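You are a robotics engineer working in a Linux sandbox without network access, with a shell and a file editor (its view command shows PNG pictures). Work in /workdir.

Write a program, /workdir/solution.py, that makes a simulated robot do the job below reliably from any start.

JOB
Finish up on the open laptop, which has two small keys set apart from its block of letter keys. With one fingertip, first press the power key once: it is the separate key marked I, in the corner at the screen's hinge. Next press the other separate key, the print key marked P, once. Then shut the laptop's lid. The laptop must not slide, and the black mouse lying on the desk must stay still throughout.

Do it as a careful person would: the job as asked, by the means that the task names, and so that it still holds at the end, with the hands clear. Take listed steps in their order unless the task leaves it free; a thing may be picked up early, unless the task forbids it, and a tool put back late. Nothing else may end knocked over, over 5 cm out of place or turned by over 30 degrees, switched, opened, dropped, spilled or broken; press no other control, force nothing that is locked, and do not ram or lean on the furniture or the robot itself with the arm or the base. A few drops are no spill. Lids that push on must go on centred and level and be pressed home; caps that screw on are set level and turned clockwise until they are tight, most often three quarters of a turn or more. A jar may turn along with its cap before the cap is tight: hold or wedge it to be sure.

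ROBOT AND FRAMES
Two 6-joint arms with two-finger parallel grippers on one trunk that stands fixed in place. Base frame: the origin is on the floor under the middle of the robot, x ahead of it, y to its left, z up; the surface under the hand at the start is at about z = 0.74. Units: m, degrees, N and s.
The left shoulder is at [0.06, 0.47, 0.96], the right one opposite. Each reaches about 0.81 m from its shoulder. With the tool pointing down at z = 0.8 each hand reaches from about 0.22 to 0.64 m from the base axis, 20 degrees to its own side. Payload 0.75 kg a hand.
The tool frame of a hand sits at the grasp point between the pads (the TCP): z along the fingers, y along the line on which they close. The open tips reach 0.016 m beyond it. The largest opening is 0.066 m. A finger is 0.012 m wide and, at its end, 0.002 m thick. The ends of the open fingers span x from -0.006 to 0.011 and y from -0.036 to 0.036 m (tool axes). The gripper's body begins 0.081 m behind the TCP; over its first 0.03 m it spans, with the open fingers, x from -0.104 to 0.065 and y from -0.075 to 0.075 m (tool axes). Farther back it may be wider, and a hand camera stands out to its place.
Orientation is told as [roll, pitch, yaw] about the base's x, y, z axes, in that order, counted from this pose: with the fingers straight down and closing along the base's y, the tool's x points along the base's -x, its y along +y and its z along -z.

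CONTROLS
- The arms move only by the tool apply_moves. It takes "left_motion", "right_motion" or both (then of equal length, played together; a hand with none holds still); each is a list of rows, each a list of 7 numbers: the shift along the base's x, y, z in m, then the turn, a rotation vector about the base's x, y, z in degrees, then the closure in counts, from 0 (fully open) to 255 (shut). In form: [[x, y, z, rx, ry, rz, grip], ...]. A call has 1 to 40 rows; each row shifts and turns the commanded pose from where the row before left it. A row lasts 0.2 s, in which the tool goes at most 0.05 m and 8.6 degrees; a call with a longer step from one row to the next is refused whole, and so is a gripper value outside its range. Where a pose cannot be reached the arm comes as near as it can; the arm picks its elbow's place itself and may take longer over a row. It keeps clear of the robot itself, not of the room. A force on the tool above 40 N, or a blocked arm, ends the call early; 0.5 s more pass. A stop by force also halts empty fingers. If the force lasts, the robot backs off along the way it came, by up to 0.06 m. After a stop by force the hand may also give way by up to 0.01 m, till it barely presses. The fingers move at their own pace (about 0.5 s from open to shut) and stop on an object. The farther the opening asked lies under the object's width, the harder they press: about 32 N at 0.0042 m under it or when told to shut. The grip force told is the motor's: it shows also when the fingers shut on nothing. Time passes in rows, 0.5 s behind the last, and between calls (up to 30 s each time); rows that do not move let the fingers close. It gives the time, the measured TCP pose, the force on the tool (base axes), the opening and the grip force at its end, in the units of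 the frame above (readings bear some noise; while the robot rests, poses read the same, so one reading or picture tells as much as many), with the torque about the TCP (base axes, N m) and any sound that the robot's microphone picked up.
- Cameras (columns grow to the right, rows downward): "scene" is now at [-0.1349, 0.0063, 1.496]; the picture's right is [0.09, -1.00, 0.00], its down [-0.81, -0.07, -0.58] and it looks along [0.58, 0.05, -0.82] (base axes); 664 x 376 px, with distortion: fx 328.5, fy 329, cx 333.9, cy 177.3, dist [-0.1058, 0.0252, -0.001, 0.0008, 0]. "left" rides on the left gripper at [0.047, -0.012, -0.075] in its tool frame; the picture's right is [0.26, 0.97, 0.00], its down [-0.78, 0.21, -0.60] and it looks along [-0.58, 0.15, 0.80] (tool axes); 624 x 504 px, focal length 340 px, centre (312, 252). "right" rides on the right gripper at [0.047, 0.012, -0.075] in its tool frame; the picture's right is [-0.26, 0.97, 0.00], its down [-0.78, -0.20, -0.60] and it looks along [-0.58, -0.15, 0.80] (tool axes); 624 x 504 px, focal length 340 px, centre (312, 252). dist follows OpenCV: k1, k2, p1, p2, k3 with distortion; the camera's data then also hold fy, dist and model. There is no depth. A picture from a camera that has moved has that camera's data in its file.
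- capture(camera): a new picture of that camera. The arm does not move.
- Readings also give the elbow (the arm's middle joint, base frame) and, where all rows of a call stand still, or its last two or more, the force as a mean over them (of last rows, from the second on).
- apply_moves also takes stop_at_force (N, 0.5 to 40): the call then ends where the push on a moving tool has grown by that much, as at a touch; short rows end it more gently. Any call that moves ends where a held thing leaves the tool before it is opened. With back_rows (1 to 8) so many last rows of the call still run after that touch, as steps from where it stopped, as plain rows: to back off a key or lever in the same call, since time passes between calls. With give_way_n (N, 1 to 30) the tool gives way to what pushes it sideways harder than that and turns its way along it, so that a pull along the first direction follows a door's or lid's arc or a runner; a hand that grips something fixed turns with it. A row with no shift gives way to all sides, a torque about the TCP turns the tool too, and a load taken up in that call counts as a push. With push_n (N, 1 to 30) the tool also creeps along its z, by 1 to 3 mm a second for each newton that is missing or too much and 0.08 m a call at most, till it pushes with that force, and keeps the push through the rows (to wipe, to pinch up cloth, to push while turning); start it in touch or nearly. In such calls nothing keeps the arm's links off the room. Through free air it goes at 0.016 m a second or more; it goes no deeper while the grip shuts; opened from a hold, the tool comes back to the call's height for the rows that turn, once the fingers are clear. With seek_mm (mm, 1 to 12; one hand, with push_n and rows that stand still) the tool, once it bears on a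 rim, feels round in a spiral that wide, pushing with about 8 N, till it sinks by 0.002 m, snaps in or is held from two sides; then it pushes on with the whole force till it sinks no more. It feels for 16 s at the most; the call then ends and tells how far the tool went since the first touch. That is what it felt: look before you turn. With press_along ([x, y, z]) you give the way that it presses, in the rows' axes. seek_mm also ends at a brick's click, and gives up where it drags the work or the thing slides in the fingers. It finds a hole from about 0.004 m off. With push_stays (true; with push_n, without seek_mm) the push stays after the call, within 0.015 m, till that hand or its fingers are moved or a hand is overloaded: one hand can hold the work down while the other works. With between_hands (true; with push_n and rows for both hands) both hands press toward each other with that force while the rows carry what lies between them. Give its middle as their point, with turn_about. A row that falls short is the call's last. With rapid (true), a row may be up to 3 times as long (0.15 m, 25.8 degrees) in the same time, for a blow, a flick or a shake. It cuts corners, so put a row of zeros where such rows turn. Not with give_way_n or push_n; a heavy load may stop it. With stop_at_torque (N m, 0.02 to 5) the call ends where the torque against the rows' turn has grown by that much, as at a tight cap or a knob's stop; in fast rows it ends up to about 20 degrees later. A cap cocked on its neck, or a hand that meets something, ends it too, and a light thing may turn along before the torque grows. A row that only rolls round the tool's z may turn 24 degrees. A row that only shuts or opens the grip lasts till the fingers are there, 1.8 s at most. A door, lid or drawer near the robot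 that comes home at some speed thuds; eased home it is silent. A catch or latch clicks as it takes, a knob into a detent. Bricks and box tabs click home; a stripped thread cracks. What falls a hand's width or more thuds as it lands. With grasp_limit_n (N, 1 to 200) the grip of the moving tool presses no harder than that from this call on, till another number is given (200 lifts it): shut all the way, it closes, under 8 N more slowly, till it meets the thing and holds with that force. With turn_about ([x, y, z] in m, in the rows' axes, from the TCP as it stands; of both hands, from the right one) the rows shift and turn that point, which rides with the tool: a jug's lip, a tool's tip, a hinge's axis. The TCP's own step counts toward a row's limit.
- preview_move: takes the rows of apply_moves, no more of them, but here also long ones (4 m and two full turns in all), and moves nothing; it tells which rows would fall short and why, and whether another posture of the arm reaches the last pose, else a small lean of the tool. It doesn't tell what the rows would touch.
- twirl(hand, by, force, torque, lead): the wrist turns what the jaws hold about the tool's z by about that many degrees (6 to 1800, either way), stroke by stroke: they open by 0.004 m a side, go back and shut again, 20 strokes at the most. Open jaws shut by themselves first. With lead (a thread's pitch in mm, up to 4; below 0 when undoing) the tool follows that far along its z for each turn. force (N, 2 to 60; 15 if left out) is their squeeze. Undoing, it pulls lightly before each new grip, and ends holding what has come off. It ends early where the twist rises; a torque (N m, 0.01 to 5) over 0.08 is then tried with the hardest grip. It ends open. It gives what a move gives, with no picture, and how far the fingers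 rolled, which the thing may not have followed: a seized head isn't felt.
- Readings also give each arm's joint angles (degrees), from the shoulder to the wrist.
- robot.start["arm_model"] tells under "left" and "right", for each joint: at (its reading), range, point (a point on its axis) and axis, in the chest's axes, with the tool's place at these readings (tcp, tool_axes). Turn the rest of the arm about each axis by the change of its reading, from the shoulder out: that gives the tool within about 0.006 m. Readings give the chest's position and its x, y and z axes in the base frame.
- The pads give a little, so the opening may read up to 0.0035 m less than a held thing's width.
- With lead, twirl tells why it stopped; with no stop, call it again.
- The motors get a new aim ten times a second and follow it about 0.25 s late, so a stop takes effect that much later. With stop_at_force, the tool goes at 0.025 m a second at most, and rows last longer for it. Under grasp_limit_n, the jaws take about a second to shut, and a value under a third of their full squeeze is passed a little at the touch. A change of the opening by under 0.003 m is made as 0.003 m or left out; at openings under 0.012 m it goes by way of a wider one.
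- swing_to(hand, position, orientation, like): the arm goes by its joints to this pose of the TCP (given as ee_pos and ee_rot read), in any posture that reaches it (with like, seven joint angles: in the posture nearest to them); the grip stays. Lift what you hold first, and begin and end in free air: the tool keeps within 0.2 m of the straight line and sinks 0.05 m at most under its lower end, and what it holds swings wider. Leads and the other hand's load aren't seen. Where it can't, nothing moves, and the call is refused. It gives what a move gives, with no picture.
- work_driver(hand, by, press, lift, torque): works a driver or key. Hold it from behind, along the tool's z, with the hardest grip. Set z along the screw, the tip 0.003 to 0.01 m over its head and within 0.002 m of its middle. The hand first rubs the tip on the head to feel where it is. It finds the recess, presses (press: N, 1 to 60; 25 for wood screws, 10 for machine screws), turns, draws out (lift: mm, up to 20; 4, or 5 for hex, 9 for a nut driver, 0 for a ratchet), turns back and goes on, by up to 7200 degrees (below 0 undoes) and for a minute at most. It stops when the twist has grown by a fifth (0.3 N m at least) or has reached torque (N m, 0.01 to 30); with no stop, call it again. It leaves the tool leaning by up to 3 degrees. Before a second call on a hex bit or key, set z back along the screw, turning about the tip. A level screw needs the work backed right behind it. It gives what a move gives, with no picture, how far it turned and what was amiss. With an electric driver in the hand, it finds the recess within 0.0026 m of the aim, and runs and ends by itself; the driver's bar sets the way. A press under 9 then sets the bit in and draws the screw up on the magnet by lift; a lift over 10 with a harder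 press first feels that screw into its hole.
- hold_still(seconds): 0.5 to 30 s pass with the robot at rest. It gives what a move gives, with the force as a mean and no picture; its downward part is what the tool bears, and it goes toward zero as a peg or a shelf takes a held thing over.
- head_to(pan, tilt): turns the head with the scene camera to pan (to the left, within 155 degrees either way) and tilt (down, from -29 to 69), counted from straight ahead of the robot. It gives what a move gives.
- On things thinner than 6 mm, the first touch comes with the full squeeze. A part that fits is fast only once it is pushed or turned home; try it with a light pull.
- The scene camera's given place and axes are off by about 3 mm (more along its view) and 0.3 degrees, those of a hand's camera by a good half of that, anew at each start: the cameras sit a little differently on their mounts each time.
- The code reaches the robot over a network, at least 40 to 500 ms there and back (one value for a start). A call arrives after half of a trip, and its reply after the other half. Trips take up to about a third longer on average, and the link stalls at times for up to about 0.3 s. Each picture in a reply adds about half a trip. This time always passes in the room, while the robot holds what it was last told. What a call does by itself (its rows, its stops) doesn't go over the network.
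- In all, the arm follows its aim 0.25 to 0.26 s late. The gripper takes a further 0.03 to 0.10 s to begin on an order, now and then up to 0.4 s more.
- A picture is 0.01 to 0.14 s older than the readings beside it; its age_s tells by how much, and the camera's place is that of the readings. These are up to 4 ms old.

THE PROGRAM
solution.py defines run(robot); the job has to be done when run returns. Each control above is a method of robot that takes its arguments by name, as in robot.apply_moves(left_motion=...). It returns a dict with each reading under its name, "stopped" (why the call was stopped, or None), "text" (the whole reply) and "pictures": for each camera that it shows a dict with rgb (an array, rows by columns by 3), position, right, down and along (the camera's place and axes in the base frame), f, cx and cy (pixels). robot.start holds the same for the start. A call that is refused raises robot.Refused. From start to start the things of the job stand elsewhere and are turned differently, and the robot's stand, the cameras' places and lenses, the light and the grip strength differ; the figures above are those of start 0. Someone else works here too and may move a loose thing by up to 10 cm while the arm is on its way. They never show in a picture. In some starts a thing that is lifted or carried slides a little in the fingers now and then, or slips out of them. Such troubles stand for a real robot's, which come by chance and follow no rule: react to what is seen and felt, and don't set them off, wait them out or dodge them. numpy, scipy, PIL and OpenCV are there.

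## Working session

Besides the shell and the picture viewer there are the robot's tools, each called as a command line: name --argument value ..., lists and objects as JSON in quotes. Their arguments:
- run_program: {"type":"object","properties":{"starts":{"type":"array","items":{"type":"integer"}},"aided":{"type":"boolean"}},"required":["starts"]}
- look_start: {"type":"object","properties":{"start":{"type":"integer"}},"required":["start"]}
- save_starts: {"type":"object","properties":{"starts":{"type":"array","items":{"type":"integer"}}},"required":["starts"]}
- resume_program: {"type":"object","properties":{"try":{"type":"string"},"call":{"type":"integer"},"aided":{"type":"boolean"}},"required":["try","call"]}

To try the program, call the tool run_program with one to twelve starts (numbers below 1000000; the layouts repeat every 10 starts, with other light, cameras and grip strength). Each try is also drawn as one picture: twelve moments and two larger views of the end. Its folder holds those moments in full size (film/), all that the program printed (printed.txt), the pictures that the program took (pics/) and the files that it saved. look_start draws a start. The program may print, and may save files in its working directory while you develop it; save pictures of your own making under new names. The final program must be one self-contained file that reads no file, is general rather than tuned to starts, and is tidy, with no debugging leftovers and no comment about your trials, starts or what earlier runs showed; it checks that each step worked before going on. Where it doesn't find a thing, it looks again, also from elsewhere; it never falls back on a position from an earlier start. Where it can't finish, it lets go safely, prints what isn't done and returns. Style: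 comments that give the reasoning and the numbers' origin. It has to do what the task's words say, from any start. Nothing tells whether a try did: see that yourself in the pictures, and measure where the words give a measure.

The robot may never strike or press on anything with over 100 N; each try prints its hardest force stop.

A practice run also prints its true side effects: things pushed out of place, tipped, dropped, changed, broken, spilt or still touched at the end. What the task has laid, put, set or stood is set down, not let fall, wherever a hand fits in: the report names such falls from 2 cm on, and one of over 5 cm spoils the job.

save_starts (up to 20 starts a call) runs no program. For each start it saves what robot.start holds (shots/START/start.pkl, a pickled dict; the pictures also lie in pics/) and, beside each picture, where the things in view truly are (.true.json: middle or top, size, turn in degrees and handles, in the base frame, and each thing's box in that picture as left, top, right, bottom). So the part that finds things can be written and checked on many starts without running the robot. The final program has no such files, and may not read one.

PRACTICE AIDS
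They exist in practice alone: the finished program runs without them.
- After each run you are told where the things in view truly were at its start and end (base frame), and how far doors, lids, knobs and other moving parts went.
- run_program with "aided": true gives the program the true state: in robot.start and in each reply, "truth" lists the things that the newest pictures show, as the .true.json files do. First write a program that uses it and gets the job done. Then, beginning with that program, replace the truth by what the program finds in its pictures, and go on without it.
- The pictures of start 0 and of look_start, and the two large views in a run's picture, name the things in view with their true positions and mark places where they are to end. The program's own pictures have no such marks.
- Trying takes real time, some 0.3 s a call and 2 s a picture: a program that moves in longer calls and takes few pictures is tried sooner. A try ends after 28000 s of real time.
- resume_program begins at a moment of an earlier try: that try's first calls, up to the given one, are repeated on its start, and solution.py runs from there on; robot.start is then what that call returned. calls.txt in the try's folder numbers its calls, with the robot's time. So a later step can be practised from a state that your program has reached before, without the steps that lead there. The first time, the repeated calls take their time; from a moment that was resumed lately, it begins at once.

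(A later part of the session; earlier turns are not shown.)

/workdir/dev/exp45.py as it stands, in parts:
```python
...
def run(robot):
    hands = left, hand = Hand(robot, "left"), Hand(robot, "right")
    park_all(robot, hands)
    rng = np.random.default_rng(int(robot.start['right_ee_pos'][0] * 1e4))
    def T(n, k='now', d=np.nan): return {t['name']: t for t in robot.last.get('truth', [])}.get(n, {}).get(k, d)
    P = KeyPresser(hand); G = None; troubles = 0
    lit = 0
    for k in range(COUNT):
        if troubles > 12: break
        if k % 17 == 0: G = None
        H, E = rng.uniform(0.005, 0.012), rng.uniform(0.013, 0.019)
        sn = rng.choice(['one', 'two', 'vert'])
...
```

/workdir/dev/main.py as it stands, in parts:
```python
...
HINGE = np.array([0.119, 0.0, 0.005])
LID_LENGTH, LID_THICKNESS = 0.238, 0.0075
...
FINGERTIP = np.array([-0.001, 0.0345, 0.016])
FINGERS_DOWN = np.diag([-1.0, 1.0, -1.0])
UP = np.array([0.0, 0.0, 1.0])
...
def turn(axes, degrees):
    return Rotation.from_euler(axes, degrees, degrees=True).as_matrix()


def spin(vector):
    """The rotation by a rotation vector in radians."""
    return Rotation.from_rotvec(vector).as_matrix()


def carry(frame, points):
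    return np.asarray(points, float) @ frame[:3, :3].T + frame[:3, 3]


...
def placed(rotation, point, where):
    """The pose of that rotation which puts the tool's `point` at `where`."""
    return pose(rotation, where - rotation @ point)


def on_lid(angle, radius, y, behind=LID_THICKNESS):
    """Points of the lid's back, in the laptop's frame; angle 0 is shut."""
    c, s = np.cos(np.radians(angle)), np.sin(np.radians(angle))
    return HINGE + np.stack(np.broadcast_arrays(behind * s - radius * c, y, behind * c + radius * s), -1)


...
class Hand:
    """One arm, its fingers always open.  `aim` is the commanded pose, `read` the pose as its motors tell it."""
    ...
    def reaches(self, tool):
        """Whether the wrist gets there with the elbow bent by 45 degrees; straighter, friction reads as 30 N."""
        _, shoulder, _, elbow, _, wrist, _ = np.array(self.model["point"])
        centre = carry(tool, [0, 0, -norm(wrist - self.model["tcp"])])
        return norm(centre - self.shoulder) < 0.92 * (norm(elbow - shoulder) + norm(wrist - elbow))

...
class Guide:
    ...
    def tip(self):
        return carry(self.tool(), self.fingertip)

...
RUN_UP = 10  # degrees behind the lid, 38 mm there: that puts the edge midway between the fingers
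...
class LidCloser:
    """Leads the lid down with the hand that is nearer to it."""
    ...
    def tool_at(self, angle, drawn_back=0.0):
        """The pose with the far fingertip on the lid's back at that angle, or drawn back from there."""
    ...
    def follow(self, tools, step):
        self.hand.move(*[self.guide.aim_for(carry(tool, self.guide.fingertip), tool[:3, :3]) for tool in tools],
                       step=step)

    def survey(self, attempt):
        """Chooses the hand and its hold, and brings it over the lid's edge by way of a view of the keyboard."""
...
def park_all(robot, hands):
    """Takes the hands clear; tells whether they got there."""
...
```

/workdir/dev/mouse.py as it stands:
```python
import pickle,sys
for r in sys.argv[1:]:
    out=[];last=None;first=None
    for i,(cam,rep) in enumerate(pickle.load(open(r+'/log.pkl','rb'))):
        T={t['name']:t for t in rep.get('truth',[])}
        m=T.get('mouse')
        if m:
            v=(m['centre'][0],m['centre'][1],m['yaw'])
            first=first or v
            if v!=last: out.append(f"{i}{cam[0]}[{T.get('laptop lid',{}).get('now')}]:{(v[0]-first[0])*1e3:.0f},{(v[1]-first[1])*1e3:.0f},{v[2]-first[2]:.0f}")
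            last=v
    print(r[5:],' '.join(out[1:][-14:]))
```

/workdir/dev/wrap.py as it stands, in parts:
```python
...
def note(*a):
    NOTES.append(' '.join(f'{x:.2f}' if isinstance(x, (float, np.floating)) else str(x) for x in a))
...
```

run_program --starts '[100,101,102,103,104,105,106,107,108,109]'

```text
start 100: the program ran to its end; ended at 90 s after 67 calls; force stops 0; side effects: none; picture: runs/047_start100/film.png
truly, at the start (base frame, m): laptop power key middle [0.472, -0.07, 0.759], slid to -0.0 (shut 0.0, open 0.003); laptop print key middle [0.41, -0.07, 0.759], slid to -0.0 (shut 0.0, open 0.003); laptop lid middle [0.524, 0.08, 0.88], turned to 100.2 degrees (shut 0.0, open 105.0); mouse middle [0.397, -0.207, 0.76], turned 130.0 degrees; laptop middle [0.38, 0.08, 0.751], turned -90.0 degrees; desk mat middle [0.38, 0.0, 0.741], turned -90.0 degrees; laptop cord middle [0.513, 0.225, 0.745]
truly, at the end (base frame, m): laptop lid middle [0.379, 0.08, 0.767], turned to -0.0 degrees (shut 0.0, open 105.0); mouse middle [0.397, -0.207, 0.76], turned 130.0 degrees; newspaper middle [0.56, 0.52, 0.896], its own corners [[0.436, 0.712, 0.896], [0.429, 0.332, 0.896], [0.684, 0.328, 0.897], [0.691, 0.708, 0.897]], 100% lying open; brush water cup middle [0.515, -0.365, 0.781], turned 0.0 degrees; scanner lid middle [0.574, 0.524, 0.89], turned to -0.0 degrees (shut 0.0, open 70.0)
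truly, parts that move: laptop power key slides from 0 (shut) to 3 (open) mm: -0 at the start, -0 to 3 on the way, -0 at the end; laptop print key slides from 0 (shut) to 3 (open) mm: -0 at the start, -0 to 3 on the way, -0 at the end; laptop lid turns from 0 (shut) to 105 (open) degrees: 100.2 at the start, -0 to 101.5 on the way, -0 at the end; scanner lid turns from 0 (shut) to 70 (open) degrees: -0 at the start, -0 to -0 on the way, -0 at the end; printer output tray slides from 0 (shut) to 85 (open) mm: 75 at the start, 75 to 75 on the way, 75 at the end
Each key was pressed once and the lid is shut.

start 101: the program ran to its end; ended at 97 s after 67 calls; force stops 0; side effects: none; picture: runs/047_start101/film.png
truly, at the start (base frame, m): laptop power key middle [0.472, -0.07, 0.759], slid to -0.0 (shut 0.0, open 0.003); laptop print key middle [0.41, -0.07, 0.759], slid to -0.0 (shut 0.0, open 0.003); laptop lid middle [0.524, 0.08, 0.88], turned to 100.2 degrees (shut 0.0, open 105.0); mouse middle [0.467, -0.17, 0.76], turned 19.0 degrees; laptop middle [0.38, 0.08, 0.751], turned -90.0 degrees; desk mat middle [0.38, 0.0, 0.741], turned -90.0 degrees
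truly, at the end (base frame, m): laptop lid middle [0.379, 0.08, 0.767], turned to -0.0 degrees (shut 0.0, open 105.0); mouse middle [0.468, -0.171, 0.76], turned 19.0 degrees; brush water cup middle [0.515, -0.365, 0.781], turned 0.0 degrees; newspaper middle [0.56, 0.52, 0.896], its own corners [[0.436, 0.712, 0.896], [0.429, 0.332, 0.896], [0.684, 0.328, 0.897], [0.691, 0.708, 0.897]], 100% lying open; laptop middle [0.379, 0.08, 0.751], turned -90.0 degrees
truly, parts that move: laptop power key slides from 0 (shut) to 3 (open) mm: -0 at the start, -0 to 3 on the way, -0 at the end; laptop print key slides from 0 (shut) to 3 (open) mm: -0 at the start, -0 to 3 on the way, -0 at the end; laptop lid turns from 0 (shut) to 105 (open) degrees: 100.2 at the start, -0 to 100.7 on the way, -0 at the end; scanner lid turns from 0 (shut) to 70 (open) degrees: -0 at the start, -0 to -0 on the way, -0 at the end; printer output tray slides from 0 (shut) to 85 (open) mm: 75 at the start, 75 to 75 on the way, 75 at the end
Each key was pressed once and the lid is shut.

start 102: the program ran to its end; ended at 88 s after 66 calls; force stops 0; side effects: none; picture: runs/047_start102/film.png
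truly, at the start (base frame, m): laptop power key middle [0.472, -0.12, 0.759], slid to -0.0 (shut 0.0, open 0.003); laptop print key middle [0.41, -0.12, 0.759], slid to -0.0 (shut 0.0, open 0.003); laptop lid middle [0.524, 0.03, 0.88], turned to 100.2 degrees (shut 0.0, open 105.0); mouse middle [0.464, -0.258, 0.76], turned -166.0 degrees; laptop middle [0.38, 0.03, 0.751], turned -90.0 degrees; desk mat middle [0.38, -0.05, 0.741], turned -90.0 degrees; laptop cord middle [0.513, 0.175, 0.745]
truly, at the end (base frame, m): laptop lid middle [0.379, 0.03, 0.767], turned to -0.0 degrees (shut 0.0, open 105.0); mouse middle [0.466, -0.258, 0.76], turned -165.0 degrees; newspaper middle [0.56, 0.47, 0.896], its own corners [[0.436, 0.662, 0.896], [0.429, 0.282, 0.896], [0.684, 0.278, 0.897], [0.691, 0.658, 0.897]], 100% lying open; scanner lid middle [0.574, 0.474, 0.89], turned to -0.0 degrees (shut 0.0, open 70.0); sheet of paper middle [0.57, 0.505, 0.897], its own corners [[0.484, 0.665, 0.897], [0.448, 0.37, 0.897], [0.656, 0.345, 0.896], [0.692, 0.64, 0.896]], 100% lying open; printer output tray middle [0.42, 0.505, 0.761], slid to 0.075 (shut 0.0, open 0.085)
truly, parts that move: laptop power key slides from 0 (shut) to 3 (open) mm: -0 at the start, -0 to 3 on the way, -0 at the end; laptop print key slides from 0 (shut) to 3 (open) mm: -0 at the start, -0 to 3 on the way, -0 at the end; laptop lid turns from 0 (shut) to 105 (open) degrees: 100.2 at the start, -0 to 101.5 on the way, -0 at the end; scanner lid turns from 0 (shut) to 70 (open) degrees: -0 at the start, -0 to -0 on the way, -0 at the end; printer output tray slides from 0 (shut) to 85 (open) mm: 75 at the start, 75 to 75 on the way, 75 at the end
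Each key was pressed once and the lid is shut.

start 103: the program ran to its end; ended at 141 s after 91 calls; force stops 2, the hardest at 40 N; side effects: none; picture: runs/047_start103/film.png
truly, at the start (base frame, m): laptop power key middle [0.472, -0.07, 0.759], slid to -0.0 (shut 0.0, open 0.003); laptop print key middle [0.41, -0.07, 0.759], slid to -0.0 (shut 0.0, open 0.003); laptop lid middle [0.524, 0.08, 0.88], turned to 100.1 degrees (shut 0.0, open 105.0); mouse middle [0.319, -0.184, 0.76], turned 131.0 degrees; laptop middle [0.38, 0.08, 0.751], turned -90.0 degrees; desk mat middle [0.38, 0.0, 0.741], turned -90.0 degrees; pattern sheet middle [0.46, -0.015, 0.74], its own corners [[0.562, -0.093, 0.74], [0.568, 0.055, 0.74], [0.358, 0.063, 0.74], [0.352, -0.085, 0.74]], 100% lying open; laptop cord middle [0.513, 0.225, 0.745]
truly, at the end (base frame, m): laptop lid middle [0.379, 0.08, 0.767], turned to -0.0 degrees (shut 0.0, open 105.0); mouse middle [0.32, -0.185, 0.76], turned 132.0 degrees; newspaper middle [0.56, 0.52, 0.896], its own corners [[0.436, 0.712, 0.896], [0.429, 0.332, 0.896], [0.684, 0.328, 0.897], [0.691, 0.708, 0.897]], 100% lying open; brush water cup middle [0.515, -0.365, 0.781], turned 0.0 degrees; gift box lid middle [0.31, -0.59, 0.764], turned -82.0 degrees
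truly, parts that move: laptop power key slides from 0 (shut) to 3 (open) mm: -0 at the start, -0 to 3 on the way, -0 at the end; laptop print key slides from 0 (shut) to 3 (open) mm: -0 at the start, -0 to 3 on the way, -0 at the end; laptop lid turns from 0 (shut) to 105 (open) degrees: 100.1 at the start, 0 to 101.2 on the way, -0 at the end; card reader cancel key slides from 0 (shut) to 3 (open) mm: -0 at the start, -0 to -0 on the way, -0 at the end; card reader zero key slides from 0 (shut) to 3 (open) mm: -0 at the start, -0 to -0 on the way, -0 at the end; card reader seven key slides from 0 (shut) to 3 (open) mm: -0 at the start, -0 to -0 on the way, -0 at the end; card reader eight key slides from 0 (shut) to 3 (open) mm: -0 at the start, -0 to -0 on the way, -0 at the end; card reader four key slides from 0 (shut) to 3 (open) mm: -0 at the start, -0 to -0 on the way, -0 at the end
While trying to press the power key: the right arm fell short (stopped in row 1 (right hand): the force on the tool passed its limit at 40 N (the readings are from after the stop); the commanded pose is now the measured one).
While trying to shut the lid: the left arm fell short (stopped in row 2 (left hand): the force on the tool passed its limit at 40 N (the readings are from after the stop); the commanded pose is now the measured one).
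Each key was pressed once and the lid is shut.

start 104: the program ran to its end; ended at 95 s after 66 calls; force stops 0; side effects: none; picture: runs/047_start104/film.png
truly, at the start (base frame, m): laptop power key middle [0.522, -0.07, 0.759], slid to -0.0 (shut 0.0, open 0.003); laptop print key middle [0.46, -0.07, 0.759], slid to -0.0 (shut 0.0, open 0.003); laptop lid middle [0.574, 0.08, 0.88], turned to 100.2 degrees (shut 0.0, open 105.0); mouse middle [0.501, -0.194, 0.76], turned 63.0 degrees; desk mat middle [0.43, 0.0, 0.741], turned -90.0 degrees; laptop middle [0.43, 0.08, 0.751], turned -90.0 degrees
truly, at the end (base frame, m): laptop lid middle [0.429, 0.079, 0.767], turned to -0.0 degrees (shut 0.0, open 105.0); mouse middle [0.502, -0.199, 0.76], turned 63.0 degrees
truly, parts that move: laptop power key slides from 0 (shut) to 3 (open) mm: -0 at the start, -0 to 3 on the way, -0 at the end; laptop print key slides from 0 (shut) to 3 (open) mm: -0 at the start, -0 to 3 on the way, -0 at the end; laptop lid turns from 0 (shut) to 105 (open) degrees: 100.2 at the start, -0 to 101 on the way, -0 at the end; card reader zero key slides from 0 (shut) to 3 (open) mm: -0 at the start, -0 to -0 on the way, -0 at the end; card reader enter key slides from 0 (shut) to 3 (open) mm: -0 at the start, -0 to -0 on the way, -0 at the end; card reader nine key slides from 0 (shut) to 3 (open) mm: -0 at the start, -0 to -0 on the way, -0 at the end; scanner lid turns from 0 (shut) to 70 (open) degrees: -0 at the start, -0 to -0 on the way, -0 at the end; printer output tray slides from 0 (shut) to 85 (open) mm: 75 at the start, 75 to 75 on the way, 75 at the end
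Each key was pressed once and the lid is shut.

start 105: the program ran to its end; ended at 95 s after 66 calls; force stops 0; side effects: none; picture: runs/047_start105/film.png
truly, at the start (base frame, m): laptop power key middle [0.472, -0.07, 0.759], slid to -0.0 (shut 0.0, open 0.003); laptop print key middle [0.41, -0.07, 0.759], slid to -0.0 (shut 0.0, open 0.003); laptop lid middle [0.524, 0.08, 0.88], turned to 100.1 degrees (shut 0.0, open 105.0); mouse middle [0.334, -0.213, 0.76], turned 178.0 degrees; laptop middle [0.38, 0.08, 0.751], turned -90.0 degrees; desk mat middle [0.38, 0.0, 0.741], turned -90.0 degrees
truly, at the end (base frame, m): laptop lid middle [0.379, 0.079, 0.767], turned to -0.0 degrees (shut 0.0, open 105.0); mouse middle [0.33, -0.215, 0.76], turned 178.0 degrees; brush water cup middle [0.515, -0.365, 0.781], turned 0.0 degrees; newspaper middle [0.56, 0.52, 0.896], its own corners [[0.436, 0.712, 0.896], [0.429, 0.332, 0.896], [0.684, 0.328, 0.897], [0.691, 0.708, 0.897]], 100% lying open
truly, parts that move: laptop power key slides from 0 (shut) to 3 (open) mm: -0 at the start, -0 to 3 on the way, -0 at the end; laptop print key slides from 0 (shut) to 3 (open) mm: -0 at the start, -0 to 3 on the way, -0 at the end; laptop lid turns from 0 (shut) to 105 (open) degrees: 100.1 at the start, -0 to 100.7 on the way, -0 at the end; card reader six key slides from 0 (shut) to 3 (open) mm: -0 at the start, -0 to -0 on the way, -0 at the end; card reader three key slides from 0 (shut) to 3 (open) mm: -0 at the start, -0 to -0 on the way, -0 at the end; scanner lid turns from 0 (shut) to 70 (open) degrees: -0 at the start, -0 to -0 on the way, -0 at the end; printer output tray slides from 0 (shut) to 85 (open) mm: 75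 at the start, 75 to 75 on the way, 75 at the end
Each key was pressed once and the lid is shut.

start 106: the program ran to its end; ended at 100 s after 67 calls; force stops 0; side effects: none; picture: runs/047_start106/film.png
truly, at the start (base frame, m): laptop power key middle [0.472, -0.12, 0.759], slid to -0.0 (shut 0.0, open 0.003); laptop print key middle [0.41, -0.12, 0.759], slid to -0.0 (shut 0.0, open 0.003); laptop lid middle [0.524, 0.03, 0.88], turned to 100.1 degrees (shut 0.0, open 105.0); mouse middle [0.351, -0.281, 0.76], turned 107.0 degrees; laptop middle [0.38, 0.03, 0.751], turned -90.0 degrees; desk mat middle [0.38, -0.05, 0.741], turned -90.0 degrees; pattern sheet middle [0.46, -0.065, 0.74], its own corners [[0.562, -0.143, 0.74], [0.568, 0.005, 0.74], [0.358, 0.013, 0.74], [0.352, -0.135, 0.74]], 100% lying open; laptop cord middle [0.513, 0.175, 0.745]
truly, at the end (base frame, m): laptop lid middle [0.379, 0.03, 0.767], turned to -0.0 degrees (shut 0.0, open 105.0); mouse middle [0.352, -0.281, 0.76], turned 107.0 degrees; newspaper middle [0.56, 0.47, 0.896], its own corners [[0.436, 0.662, 0.896], [0.429, 0.282, 0.896], [0.684, 0.278, 0.897], [0.691, 0.658, 0.897]], 100% lying open; scanner lid middle [0.574, 0.474, 0.89], turned to -0.0 degrees (shut 0.0, open 70.0); sheet of paper middle [0.57, 0.505, 0.897], its own corners [[0.484, 0.665, 0.897], [0.448, 0.37, 0.897], [0.656, 0.345, 0.896], [0.692, 0.64, 0.896]], 100% lying open; printer output tray middle [0.42, 0.505, 0.761], slid to 0.075 (shut 0.0, open 0.085); brush water cup middle [0.515, -0.415, 0.781], turned 0.0 degrees
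truly, parts that move: laptop power key slides from 0 (shut) to 3 (open) mm: -0 at the start, -0 to 3 on the way, -0 at the end; laptop print key slides from 0 (shut) to 3 (open) mm: -0 at the start, -0 to 3 on the way, -0 at the end; laptop lid turns from 0 (shut) to 105 (open) degrees: 100.1 at the start, -0 to 101.1 on the way, -0 at the end; scanner lid turns from 0 (shut) to 70 (open) degrees: -0 at the start, -0 to -0 on the way, -0 at the end; printer output tray slides from 0 (shut) to 85 (open) mm: 75 at the start, 75 to 75 on the way, 75 at the end; card reader seven key slides from 0 (shut) to 3 (open) mm: -0 at the start, -0 to -0 on the way, -0 at the end; card reader eight key slides from 0 (shut) to 3 (open) mm: -0 at the start, -0 to -0 on the way, -0 at the end; card reader five key slides from 0 (shut) to 3 (open) mm: -0 at the start, -0 to -0 on the way, -0 at the end
Each key was pressed once and the lid is shut.

start 107: the program ran to its end; ended at 92 s after 65 calls; force stops 0; side effects: none; picture: runs/047_start107/film.png
truly, at the start (base frame, m): laptop power key middle [0.472, -0.07, 0.759], slid to -0.0 (shut 0.0, open 0.003); laptop print key middle [0.41, -0.07, 0.759], slid to -0.0 (shut 0.0, open 0.003); laptop lid middle [0.524, 0.08, 0.88], turned to 100.1 degrees (shut 0.0, open 105.0); mouse middle [0.327, -0.163, 0.76], turned 81.0 degrees; laptop middle [0.38, 0.08, 0.751], turned -90.0 degrees; desk mat middle [0.38, 0.0, 0.741], turned -90.0 degrees; laptop cord middle [0.513, 0.225, 0.745]
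truly, at the end (base frame, m): laptop lid middle [0.38, 0.08, 0.767], turned to -0.0 degrees (shut 0.0, open 105.0); mouse middle [0.329, -0.164, 0.76], turned 81.0 degrees; newspaper middle [0.56, 0.52, 0.896], its own corners [[0.436, 0.712, 0.896], [0.429, 0.332, 0.896], [0.684, 0.328, 0.897], [0.691, 0.708, 0.897]], 100% lying open; brush water cup middle [0.515, -0.365, 0.781], turned 0.0 degrees; laptop middle [0.38, 0.08, 0.751], turned -89.0 degrees; scanner lid middle [0.574, 0.524, 0.89], turned to -0.0 degrees (shut 0.0, open 70.0)
truly, parts that move: laptop power key slides from 0 (shut) to 3 (open) mm: -0 at the start, -0 to 3 on the way, -0 at the end; laptop print key slides from 0 (shut) to 3 (open) mm: -0 at the start, -0 to 3 on the way, -0 at the end; laptop lid turns from 0 (shut) to 105 (open) degrees: 100.1 at the start, -0 to 100.4 on the way, -0 at the end; scanner lid turns from 0 (shut) to 70 (open) degrees: -0 at the start, -0 to -0 on the way, -0 at the end; printer output tray slides from 0 (shut) to 85 (open) mm: 75 at the start, 75 to 75 on the way, 75 at the end
Each key was pressed once and the lid is shut.

start 108: the program ran to its end; ended at 100 s after 64 calls; force stops 0; side effects: none; picture: runs/047_start108/film.png
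truly, at the start (base frame, m): laptop power key middle [0.472, -0.02, 0.759], slid to -0.0 (shut 0.0, open 0.003); laptop print key middle [0.41, -0.02, 0.759], slid to -0.0 (shut 0.0, open 0.003); laptop lid middle [0.524, 0.13, 0.88], turned to 100.2 degrees (shut 0.0, open 105.0); mouse middle [0.335, -0.16, 0.76], turned -152.0 degrees; laptop middle [0.38, 0.13, 0.751], turned -90.0 degrees; desk mat middle [0.38, 0.05, 0.741], turned -90.0 degrees; laptop cord middle [0.513, 0.275, 0.745]
truly, at the end (base frame, m): laptop lid middle [0.379, 0.129, 0.767], turned to -0.0 degrees (shut 0.0, open 105.0); mouse middle [0.332, -0.162, 0.76], turned -154.0 degrees; gift box lid middle [0.31, -0.54, 0.764], turned -82.0 degrees; laptop middle [0.379, 0.129, 0.751], turned -90.0 degrees; brush water cup middle [0.515, -0.315, 0.781], turned 0.0 degrees; gift box middle [0.31, -0.54, 0.754], turned -82.0 degrees
truly, parts that move: laptop power key slides from 0 (shut) to 3 (open) mm: -0 at the start, -0 to 3 on the way, -0 at the end; laptop print key slides from 0 (shut) to 3 (open) mm: -0 at the start, -0 to 3 on the way, -0 at the end; laptop lid turns from 0 (shut) to 105 (open) degrees: 100.2 at the start, -0 to 100.9 on the way, -0 at the end; scanner lid turns from 0 (shut) to 70 (open) degrees: -0 at the start, -0 to -0 on the way, -0 at the end; printer output tray slides from 0 (shut) to 85 (open) mm: 75 at the start, 75 to 75 on the way, 75 at the end
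Each key was pressed once and the lid is shut.

start 109: the program ran to its end; ended at 162 s after 106 calls; force stops 1, the hardest at 40 N; side effects: none; picture: runs/047_start109/film.png
truly, at the start (base frame, m): laptop power key middle [0.472, -0.07, 0.759], slid to -0.0 (shut 0.0, open 0.003); laptop print key middle [0.41, -0.07, 0.759], slid to -0.0 (shut 0.0, open 0.003); laptop lid middle [0.524, 0.08, 0.88], turned to 100.2 degrees (shut 0.0, open 105.0); mouse middle [0.482, -0.222, 0.76], turned -8.0 degrees; laptop middle [0.38, 0.08, 0.751], turned -90.0 degrees; desk mat middle [0.38, 0.0, 0.741], turned -90.0 degrees; laptop cord middle [0.513, 0.225, 0.745]
truly, at the end (base frame, m): laptop lid middle [0.379, 0.08, 0.767], turned to -0.0 degrees (shut 0.0, open 105.0); mouse middle [0.482, -0.223, 0.76], turned -8.0 degrees; newspaper middle [0.56, 0.52, 0.896], its own corners [[0.436, 0.712, 0.896], [0.429, 0.332, 0.896], [0.684, 0.328, 0.897], [0.691, 0.708, 0.897]], 100% lying open; brush water cup middle [0.515, -0.365, 0.781], turned 0.0 degrees; laptop middle [0.379, 0.08, 0.751], turned -90.0 degrees
truly, parts that move: laptop power key slides from 0 (shut) to 3 (open) mm: -0 at the start, -0 to 3 on the way, -0 at the end; laptop print key slides from 0 (shut) to 3 (open) mm: -0 at the start, -0 to 3 on the way, -0 at the end; laptop lid turns from 0 (shut) to 105 (open) degrees: 100.2 at the start, -0 to 101.6 on the way, -0 at the end; card reader eight key slides from 0 (shut) to 3 (open) mm: -0 at the start, -0 to -0 on the way, -0 at the end; card reader six key slides from 0 (shut) to 3 (open) mm: -0 at the start, -0 to -0 on the way, -0 at the end; scanner lid turns from 0 (shut) to 70 (open) degrees: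 -0 at the start, -0 to -0 on the way, -0 at the end; printer output tray slides from 0 (shut) to 85 (open) mm: 75 at the start, 75 to 75 on the way, 75 at the end
While trying to shut the lid: the left arm fell short (stopped in row 2 (left hand): the force on the tool passed its limit at 40 N (the readings are from after the stop); the commanded pose is now the measured one).
Each key was pressed once and the lid is shut.
```

```bash
cd /workdir; cp solution.py dev/final_v1.py; echo 103; sed -n '20,26p;66,92p' runs/047_start103/calls.txt | awk '{printf "%s:%s:%s ",$1,$2,substr($4,1,3)}'; echo; echo 109;  sed -n '44,106p' runs/047_start109/calls.txt | awk '{printf "%s:%s:%s ",$1,$2,substr($4,1,3)}'; echo; echo 100; sed -n '44,70p' runs/047_start100/calls.txt | awk '{printf "%s:%s:%s ",$1,$2,substr($4,1,3)}'; echo; cat dev/exp42.py; cat dev/rec.py
```

```text
103
20:25.6:app 21:25.7:cap 22:27.0:app 23:27.4:cap 24:28.4:app 25:28.6:cap 26:30.4:app 66:98.5:app 67:100.2:app 68:101.7:app 69:103.0:app 70:104.0:app 71:105.1:app 72:106.2:app 73:107.3:app 74:108.3:app 75:109.3:app 76:114.8:app 77:115.7:swi 78:115.9:cap 79:119.6:app 80:122.3:app 81:126.2:app 82:127.7:app 83:128.9:app 84:130.0:app 85:131.1:app 86:132.2:app 87:133.2:app 88:134.3:app 89:139.8:app 90:140.7:swi 91:140.8:cap 
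109
44:53.5:app 45:53.8:cap 46:55.0:app 47:55.4:cap 48:57.4:app 49:57.8:cap 50:59.0:app 51:60.3:app 52:60.6:cap 53:63.8:app 54:64.1:cap 55:66.3:app 56:66.6:cap 57:68.5:app 58:68.9:cap 59:70.3:app 60:70.6:cap 61:71.9:app 62:72.2:cap 63:74.3:app 64:74.6:cap 65:75.9:app 66:77.1:app 67:85.5:app 68:86.6:swi 69:86.9:cap 70:90.9:app 71:91.2:cap 72:93.7:app 73:95.1:app 74:95.4:cap 75:97.8:app 76:106.7:app 77:111.7:app 78:113.7:app 79:115.4:app 80:116.6:app 81:117.8:app 82:119.1:app 83:120.3:app 84:121.6:app 85:122.8:app 86:124.1:app 87:125.3:app 88:126.4:app 89:131.8:app 90:132.9:swi 91:133.2:cap 92:136.9:app 93:139.8:app 94:144.0:app 95:145.6:app 96:147.1:app 97:148.3:app 98:149.5:app 99:150.8:app 100:152.0:app 101:153.2:app 102:154.5:app 103:155.7:app 104:160.9:app 105:161.9:swi 106:162.2:cap 
100
44:42.4:app 45:50.4:app 46:51.2:swi 47:51.3:cap 48:54.9:app 49:54.9:cap 50:57.1:app 51:58.3:app 52:58.4:cap 53:60.5:app 54:69.1:app 55:73.7:app 56:75.3:app 57:76.6:app 58:77.6:app 59:78.6:app 60:79.6:app 61:80.6:app 62:81.6:app 63:82.6:app 64:83.6:app 65:89.0:app 66:89.8:swi 67:89.9:cap 

def run(robot):
    hands = Hand(robot, "left"), Hand(robot, "right")
    park_all(robot, hands)
    C = LidCloser(robot, hands)
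    try: C.survey(0)
    except Trouble: pass
    C.follow([C.tool_at(C.angle + RUN_UP, 0.07)], 0.015); C.hand.picture()
    robot.capture(camera="scene")
    def T(n): return {t['name']: t for t in robot.last.get('truth', [])}.get(n, {})
    m0, l0 = T('mouse'), T('laptop')
    def rec(tag):
        m, l = T('mouse'), T('laptop'); t = C.guide.tip() - HINGE
        note('REC', tag, T('laptop lid').get('now'), norm(t[[0, 2]]) * 1e3, np.degrees(np.arctan2(t[2], -t[0])), t[1] * 1e3, *(np.subtract(m['centre'], m0['centre']) * 1e3), m['yaw'] - m0['yaw'], *C.hand.force)
    start = C.angle + RUN_UP
    C.follow([C.tool_at(start, 0.07), C.tool_at(start)], 0.012); rec('in')
    angles = np.r_[np.arange(start, max(6, C.angle - 5), -1.0), np.arange(C.angle - 5, 6, -2.0)]
    aims = [C.guide.aim_for(carry(t, C.guide.fingertip), t[:3, :3]) for t in map(C.tool_at, angles)]
    try:
        for i in range(0, len(aims), 5):
            C.hand.move(*aims[i:i + 5], step=0.02); rec('arc')
        hand, free = C.hand, C.hand.force[2]
        for _ in range(20):
            before = hand.read[2, 3]
            hand.move(shifted(hand.aim, -0.003 * UP), step=0.001); rec('ease')
            free = min(free, hand.force[2])
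            if before - hand.read[2, 3] < 0.0015 and hand.force[2] > free + 4: break
        hand.move(shifted(hand.aim, 0.06 * UP)); rec('lift')
    except Trouble: rec('stop')
import sys,glob,numpy as np
for d in sorted(glob.glob(f'runs/{sys.argv[1]}_*')):
    R=[l.split()[1:] for l in open(d+'/notes.txt') if l.startswith('REC')]
    last=np.zeros(3); lr=R[0]; out=[]
    for r in R:
        v=np.array(r[1:],float); m=v[[4,5,7]]
        if (m!=last).any(): out.append(f"{r[0][0]}{v[0]:.0f}(dr{v[1]-float(lr[2]):+.0f}):{m[0]:.0f},{m[1]:.0f},{m[2]:.0f}")
        last=m; lr=r
    arc=[np.array(r[1:],float) for r in R if r[0] in('in','arc')]
    print(d[9:],f'|{np.hypot(*last[:2]):.1f}|',' '.join(out),'  r',' '.join(f'{v[1]:.0f}' for v in arc),R[-1][0],'Fz',R[-2][-1])
```

View /workdir/runs/047_start109/film.png

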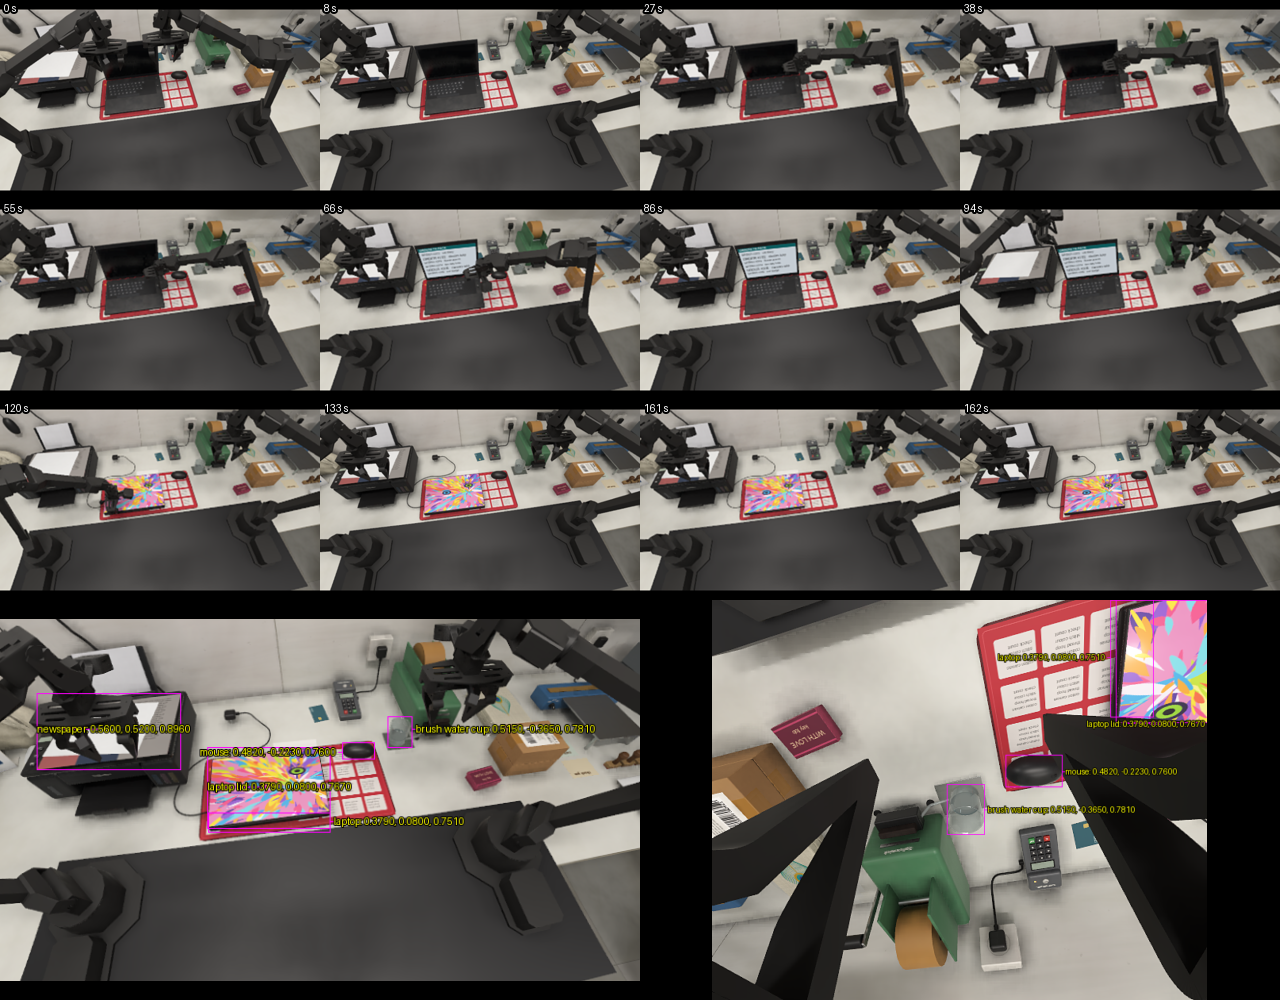

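```bash
cd /workdir; python dev/rec.py 042 | cut -c1-230; python dev/mouse.py runs/043* runs/041*; for s in 50 54; do grep REC runs/042_start$s/notes.txt | cut -c5-90; done
```

```text
start50 |1.4| a78(dr-2):-1,-2,0 a57(dr-2):-1,-1,0   r 223 194 193 191 187 185 183 181 179 181 179 178 178 177 lift Fz 13.30
start51 |0.0|    r 223 193 191 188 184 181 178 175 175 177 174 173 173 173 lift Fz 17.00
start52 |5.8| i101(dr+0):0,-1,0 a102(dr-21):-3,-4,-1 a88(dr-4):-4,-4,-1 a47(dr-2):-4,-5,-1 l-0(dr+13):-3,-5,-1   r 219 198 195 191 188 183 179 176 174 176 174 171 169 169 lift Fz 12.20
start53 |2.0| a79(dr+0):-1,0,0 a58(dr-2):-1,-2,-1 a31(dr-3):1,-2,-1 a21(dr-1):0,-2,-1 a10(dr-0):1,-2,-1 l-0(dr+10):0,-2,-1   r 221 193 192 192 192 192 193 190 190 192 190 189 189 lift Fz 14.60
start54 |2.0| a49(dr-1):1,0,0 a42(dr+2):1,1,1 e6(dr-0):1,0,1 e5(dr-0):2,0,1   r 208 194 192 192 192 191 193 193 192 195 193 192 190 lift Fz 15.30
start55 |1.0| a78(dr-1):-1,0,0 a67(dr-2):0,0,0 a38(dr+2):-1,0,0 a28(dr-5):0,0,0 l-0(dr+12):-1,0,-1   r 218 193 192 190 188 187 185 183 183 185 181 181 181 lift Fz 16.20
start58 |1.4| a53(dr-2):-1,-1,0 s-0(dr+1):-1,-1,-1   r 219 194 190 188 185 182 179 177 175 177 173 172 171 stop Fz 17.70
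start59 |0.0|    r 225 192 191 187 185 182 179 177 175 179 175 174 174 174 lift Fz 19.90
043_start50 13r[100.2]:0,-1,0 23s[-0.0]:0,0,0
043_start51 13r[100.9]:0,-1,0
043_start52 20s[100.6]:1,0,1
043_start53 20s[101.8]:1,0,0 23s[-0.0]:0,-1,0
043_start54 18r[100.4]:0,-1,0 28s[-0.0]:-2,-4,0
043_start58 13r[100.3]:-1,-1,0 20s[100.4]:-2,-1,-1
043_start59 13r[100.6]:1,0,0 20s[100.7]:0,-1,0 23s[-0.0]:-1,-2,-1
043_start62 13r[100.7]:1,0,0
041_start50 23s[-0.0]:2,-1,-1
041_start51 13r[100.2]:1,0,0 20s[100.7]:0,0,0 24s[-0.0]:-1,0,1
041_start52 13r[100.5]:0,0,1 20s[100.9]:0,-1,1 35s[-0.0]:3,-3,1
041_start53 13r[100.5]:-1,0,-1 20s[101.1]:0,0,0 23s[-0.0]:2,-2,0
041_start54 13r[101.0]:0,-1,0 20s[101.0]:0,0,0 23s[-0.0]:2,0,0
041_start55 13r[100.5]:-1,0,-1 20s[100.8]:0,0,-1 23s[-0.0]:-2,-1,-1
041_start56 20s[101.5]:-1,0,0 23s[-0.0]:0,-1,0
041_start57 13r[101.5]:0,-2,1
041_start58 20s[101.1]:1,0,0 23s[-0.0]:2,0,0
041_start59 13r[100.6]:1,0,0
in 100.20 223.15 114.36 102.88 0.00 0.00 0.00 0.00 3.50 -1.20 6.30
arc 100.20 194.25 113.39 99.45 0.00 0.00 0.00 0.00 20.60 -10.50 1.50
arc 99.00 192.71 108.06 99.49 0.00 0.00 0.00 0.00 22.80 -11.70 0.30
arc 94.70 190.53 102.58 99.50 0.00 0.00 0.00 0.00 22.00 -11.10 1.00
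arc 86.80 187.25 92.44 99.15 0.00 0.00 0.00 0.00 19.10 -10.00 0.30
arc 77.80 185.30 82.20 98.65 -1.00 -2.00 0.00 0.00 17.10 -10.90 -1.70
arc 67.20 182.70 71.44 98.12 -1.00 -2.00 0.00 0.00 16.80 -10.10 -0.60
arc 56.60 180.62 60.55 98.40 -1.00 -1.00 0.00 0.00 14.90 -9.70 1.30
arc 46.30 178.98 49.84 98.66 -1.00 -1.00 0.00 0.00 13.00 -10.70 0.10
arc 38.70 180.67 41.82 98.91 -1.00 -1.00 0.00 0.00 5.90 -2.80 5.20
arc 29.20 179.15 31.79 98.46 -1.00 -1.00 0.00 0.00 2.70 -1.00 7.30
arc 19.50 177.98 21.74 100.14 -1.00 -1.00 0.00 0.00 2.30 -1.30 5.90
arc 9.40 177.51 11.18 101.37 -1.00 -1.00 0.00 0.00 4.40 -1.30 6.90
arc 7.60 177.42 9.27 101.76 -1.00 -1.00 0.00 0.00 3.80 -2.20 7.90
ease 6.30 177.38 7.82 102.03 -1.00 -1.00 0.00 0.00 2.60 -2.00 6.70
ease 5.30 177.26 6.94 102.07 -1.00 -1.00 0.00 0.00 1.60 0.10 5.30
ease 4.40 177.14 5.93 102.13 -1.00 -1.00 0.00 0.00 -0.40 1.60 6.00
ease 3.30 176.81 4.77 102.08 -1.00 -1.00 0.00 0.00 1.40 -1.40 6.60
ease 2.40 176.41 3.80 102.14 -1.00 -1.00 0.00 0.00 1.70 -2.70 6.40
ease 1.30 176.23 2.70 102.02 -1.00 -1.00 0.00 0.00 0.30 -1.00 5.70
ease 0.30 176.15 1.69 102.48 -1.00 -1.00 0.00 0.00 1.10 -2.40 6.50
ease -0.00 175.45 1.27 102.30 -1.00 -1.00 0.00 0.00 2.70 -1.60 13.30
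lift -0.00 189.70 13.94 107.11 -1.00 -1.00 0.00 0.00 -1.30 1.30 -9.20
in 100.20 208.48 109.26 103.11 0.00 0.00 0.00 0.00 -10.20 5.90 1.40
arc 100.20 193.93 108.83 100.91 0.00 0.00 0.00 0.00 21.60 -10.50 1.80
arc 97.80 192.23 103.60 103.46 0.00 0.00 0.00 0.00 23.20 -10.40 1.10
arc 93.40 191.92 98.02 105.84 0.00 0.00 0.00 0.00 22.00 -9.60 0.50
arc 86.60 191.50 89.16 109.71 0.00 0.00 0.00 0.00 20.20 -8.80 -2.70
arc 78.60 191.18 78.82 114.90 0.00 0.00 0.00 0.00 18.60 -7.40 -3.50
arc 68.70 192.69 68.82 118.36 0.00 0.00 0.00 0.00 16.80 -7.70 -2.10
arc 58.80 193.03 59.03 120.80 0.00 0.00 0.00 0.00 11.90 -6.80 -0.20
arc 49.40 192.50 49.71 122.93 1.00 0.00 0.00 0.00 8.80 -4.60 2.20
arc 41.90 194.98 42.46 125.66 1.00 1.00 0.00 1.00 4.30 -1.10 7.60
arc 31.50 192.63 32.36 128.54 1.00 1.00 0.00 1.00 2.70 -0.50 6.80
arc 21.30 191.97 22.68 130.15 1.00 1.00 0.00 1.00 2.60 -1.30 7.20
arc 13.10 190.19 15.06 131.82 1.00 1.00 0.00 1.00 2.90 -1.20 7.80
ease 11.80 190.02 13.89 132.08 1.00 1.00 0.00 1.00 1.90 -1.00 6.70
ease 10.80 189.36 12.91 132.22 1.00 1.00 0.00 1.00 1.50 -2.10 7.20
ease 9.70 189.49 11.93 132.52 1.00 1.00 0.00 1.00 -0.40 0.60 6.30
ease 9.00 189.06 11.28 132.34 1.00 1.00 0.00 1.00 0.00 -0.40 8.80
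ease 8.10 188.80 10.30 132.87 1.00 1.00 0.00 1.00 -1.60 -0.50 9.50
ease 7.20 188.79 9.57 132.76 1.00 1.00 0.00 1.00 -1.70 0.50 10.40
ease 6.30 188.60 8.73 132.64 1.00 0.00 0.00 1.00 -4.60 2.50 11.20
ease 5.20 188.42 7.70 132.93 2.00 0.00 0.00 1.00 -5.50 2.10 11.30
ease 4.30 188.19 6.81 132.70 2.00 0.00 0.00 1.00 -8.60 6.10 13.60
ease 3.40 188.07 5.93 132.82 2.00 0.00 0.00 1.00 -7.90 4.80 13.70
ease 2.40 187.78 5.02 133.02 2.00 0.00 0.00 1.00 -6.80 2.80 12.00
ease -0.00 188.18 2.89 133.40 2.00 0.00 0.00 1.00 -1.60 1.10 7.30
ease -0.00 187.86 2.82 133.31 2.00 0.00 -1.00 1.00 -6.10 6.00 15.30
lift -0.00 195.75 14.49 136.65 2.00 0.00 0.00 1.00 0.00 -0.40 -9.50
```

```bash
cd /workdir; cat dev/exp40.py; grep -hE "^(PLAN|V|VAR)" -A2 dev/exp38.py dev/exp39.py | cut -c1-260; cat dev/creep.py | head -30; head -c 600 runs/040_start40/notes.txt
```

```text
def tool_at(self, angle, drawn_back=0.0):
    axis = np.cross(HINGE - carry(inv(self.guide.laptop), self.hand.shoulder), UP)
    lean = np.radians(self.lean) * np.clip((angle - 20) / 70, 0, 1)
    rotation = spin(axis / norm(axis) * lean) @ turn("z", -90 * self.hand.sign) @ FINGERS_DOWN
    return placed(rotation, self.guide.fingertip + [0, 0, drawn_back], on_lid(angle, np.interp(angle, *RAD), self.y))
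LidCloser.tool_at = tool_at
def run(robot):
    hands = Hand(robot, "left"), Hand(robot, "right")
    park_all(robot, hands)
    C = LidCloser(robot, hands)
    C.survey(0)
    robot.capture(camera="scene")
    def T(n): return {t['name']: t for t in robot.last.get('truth', [])}.get(n, {})
    m0, l0 = T('mouse'), T('laptop')
    def rec(tag):
        m, l = T('mouse'), T('laptop'); t = C.guide.tip() - HINGE
        note('REC', tag, 'lid', T('laptop lid').get('now'), 'r', norm(t[[0, 2]]) * 1e3, 'ang', np.degrees(np.arctan2(t[2], -t[0])), 'y', t[1] * 1e3, 'mouse', (np.subtract(m['centre'], m0['centre']) * 1e3), m['yaw'] - m0['yaw'], 'laptop', np.subtract(l['centre'], l0['centre']) * 1e3, 'F', C.hand.force)
    start = C.angle + RUN_UP
    C.follow([C.tool_at(start, 0.07), C.tool_at(start)], 0.012); rec('in')
    angles = np.r_[np.arange(start, max(6, C.angle - 5), -1.0), np.arange(C.angle - 5, 6, -2.0)]
    aims = [C.guide.aim_for(carry(t, C.guide.fingertip), t[:3, :3]) for t in map(C.tool_at, angles)]
    for i in range(0, len(aims), 5):
        C.hand.move(*aims[i:i + 5], step=0.02); rec('arc')
RAD = [35, 80, 108], [0.178, 0.195, 0.215]
"""sub-pixel displacement of the mat's right part (with the mouse) between scene pictures of a run"""
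import pickle,sys,re
def note(*a): pass
exec(open('/workdir/dev/main.py').read())
np.set_printoptions(precision=1,suppress=True,linewidth=170)
def creep(run,every=False):
    L=[r['pictures']['scene'] for c,r in pickle.load(open(run+'/log.pkl','rb')) if c=='scene']
    laptop=open_laptop_in(L[0])
    my=laptop[1,3]; 
    cell=0.001
    xs=np.arange(-0.16,0.16,cell)+laptop[0,3]; ys=np.arange(-0.33,my-0.20,cell)
    def plan(p):
        im=plan_view(p,inv(pose(position=[0,0,0.743]))@camera_pose(p),np.log(p['rgb'].mean(2)+20.),xs,ys)
        return cv2.GaussianBlur(im,(0,0),1.5)-cv2.GaussianBlur(im,(0,0),12)
    a=plan(L[0]); out=[]
    for p in (L[1:] if every else L[-1:]):
        W=np.eye(2,3,dtype=np.float32)
        try:
            cc,W=cv2.findTransformECC(a,plan(p),W,cv2.MOTION_EUCLIDEAN,(3,100,1e-6),None,1)
        except cv2.error: out.append('fail'); continue
        def d(x,y):
            u=np.array([(y-ys[0])/cell,(x-xs[0])/cell]); v=W[:,:2]@u+W[:,2]-u; return v[::-1]
        out.append(f"mouse{d(laptop[0,3],-0.21)} rot {np.degrees(-W[1,0]):.2f} cc {cc:.2f}")
    return out
if __name__=='__main__':
    every=sys.argv[1]=='-a'
    for r in sys.argv[1+every:]:
        print(r,*creep(r,every),sep='\n  ' if every else ' ')
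FOUND [380.  77. 759.] 99.50 lid 100.2
#1 tip [ 28.  152.9 311.5] change [6.5 2.7 1.3] lid 100.2
FOLLOW angle 99.50 lean 15 0.07 r 304.95 ang 100.44 y 91.76 h 292.40 [-20.4, 11.8, -11.4] lid 100.2
FOLLOW angle 99.50 lean 15 0.07 r 281.42 ang 103.47 y 84.49 h 266.18 [4.5, -2.1, 7.9] lid 100.2
SURVEY angle 101.90 lean 15 0.07 r 281.42 ang 103.47 y 84.49 h 266.18 [4.5, -2.1, 7.9] lid 100.2
FOLLOW angle 101.90 lean 15 0.07 r 215.72 ang 113.28 y 74.71 h 190.65 [3.9, -1.1, 5.3] lid 100.2
REC in lid 100.20 r 215.72 ang 113.28 y 74.71 mouse [0. 0. 0.] 0.00 laptop [0. 0. 0.] F [3.9, -1.1, 5.3]
REC arc 
```

```bash
cd /workdir; cat > dev/exp48.py <<'E'

def run(robot):
    global PUSH_Y, SPIRAL
    hands = Hand(robot, "left"), Hand(robot, "right")
    park_all(robot, hands)
    rng = np.random.default_rng(int(robot.start['right_ee_pos'][0] * 1e4))
    C = LidCloser(robot, hands); fresh = True; troubles = 0
    def T(n): return {t['name']: t for t in robot.last.get('truth', [])}.get(n, {})
    def lid(): return T('laptop lid')['now']
    def M(): m = T('mouse'); return np.array([m['centre'][0] * 1e3, m['centre'][1] * 1e3, m['yaw']])
    def hook(a, back=0.0):
        axis = np.cross(HINGE - carry(inv(C.guide.laptop), C.hand.shoulder), UP)
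        R = spin(axis / norm(axis) * np.radians(max(C.lean, 25))) @ turn("z", -90) @ FINGERS_DOWN
        return placed(R, FINGERTIP * [1, -1, 1] + [0, 0, back - 0.022], on_lid(a, LID_LENGTH, PUSH_Y, 0.0))
    for k in range(COUNT):
        if k % len(PLAN) == 0: order = rng.permutation(len(PLAN))
        V = PLAN[order[k % len(PLAN)]]
        try:
            if fresh or k % 8 == 0:
                PUSH_Y = 0.10; park_all(robot, hands); C.survey(0); robot.capture(camera="scene"); robot.log[:] = []; fresh = False
            PUSH_Y, SPIRAL = V['y'], V['spiral']
            C.angle = lid(); start = C.angle + RUN_UP
            for C.lean in range(15, 41, 5):
                if all(C.hand.reaches(C.guide.laptop @ C.tool_at(start, b)) for b in (0, 0.07)): break
            C.follow([C.tool_at(start, 0.07)], 0.03)
            m0, a0 = M(), lid()
            C.follow([C.tool_at(start)], 0.012); m1 = M()
            C.follow([C.tool_at(a) for a in V['angles'](start, C.angle)], 0.03)
            t = C.guide.tip() - HINGE
            note('CYC', V['name'], k, C.lean, a0, lid(), norm(t[[0, 2]]) * 1e3, *(m1 - m0), *(M() - m0))
            a = lid(); m2 = M()
            C.follow([C.tool_at(a + 8), hook(a - 7, 0.06), hook(a - 7)], 0.025)
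            C.follow([hook(b) for b in np.arange(a - 7, 99, 4.0)] + [hook(99)], 0.03)
            b = 99
            for _ in range(2):
                if lid() < 98.5: b += min(100 - lid(), 6); C.follow([hook(b)], 0.01)
            C.follow([hook(b - 8), hook(b - 8, 0.08)], 0.03)
            note('OPN', lid(), *(M() - m2))
            if lid() < 85: break
        except (Trouble, robot.Refused, KeyError) as e:
            note('RES', repr(e)[:90]); fresh = True; troubles += 1
            if troubles > 3: break
    park_all(robot, hands)
def ang(step): return lambda start, angle: np.r_[np.arange(start, angle - 5, -step / 2), np.arange(angle - 5, 35, -step), 35]
PLAN = [dict(name=f'{s} {y} {r}', y=y, spiral=((30, 110), (r, 0.222)), angles=ang(s)) for s in (2.0, 5.0) for y in (0.10, 0.0) for r in (0.188, 0.16)]
COUNT = 3
E
cat dev/main.py dev/exp48.py dev/wrap.py > solution.py
```

```text
(no output)
```

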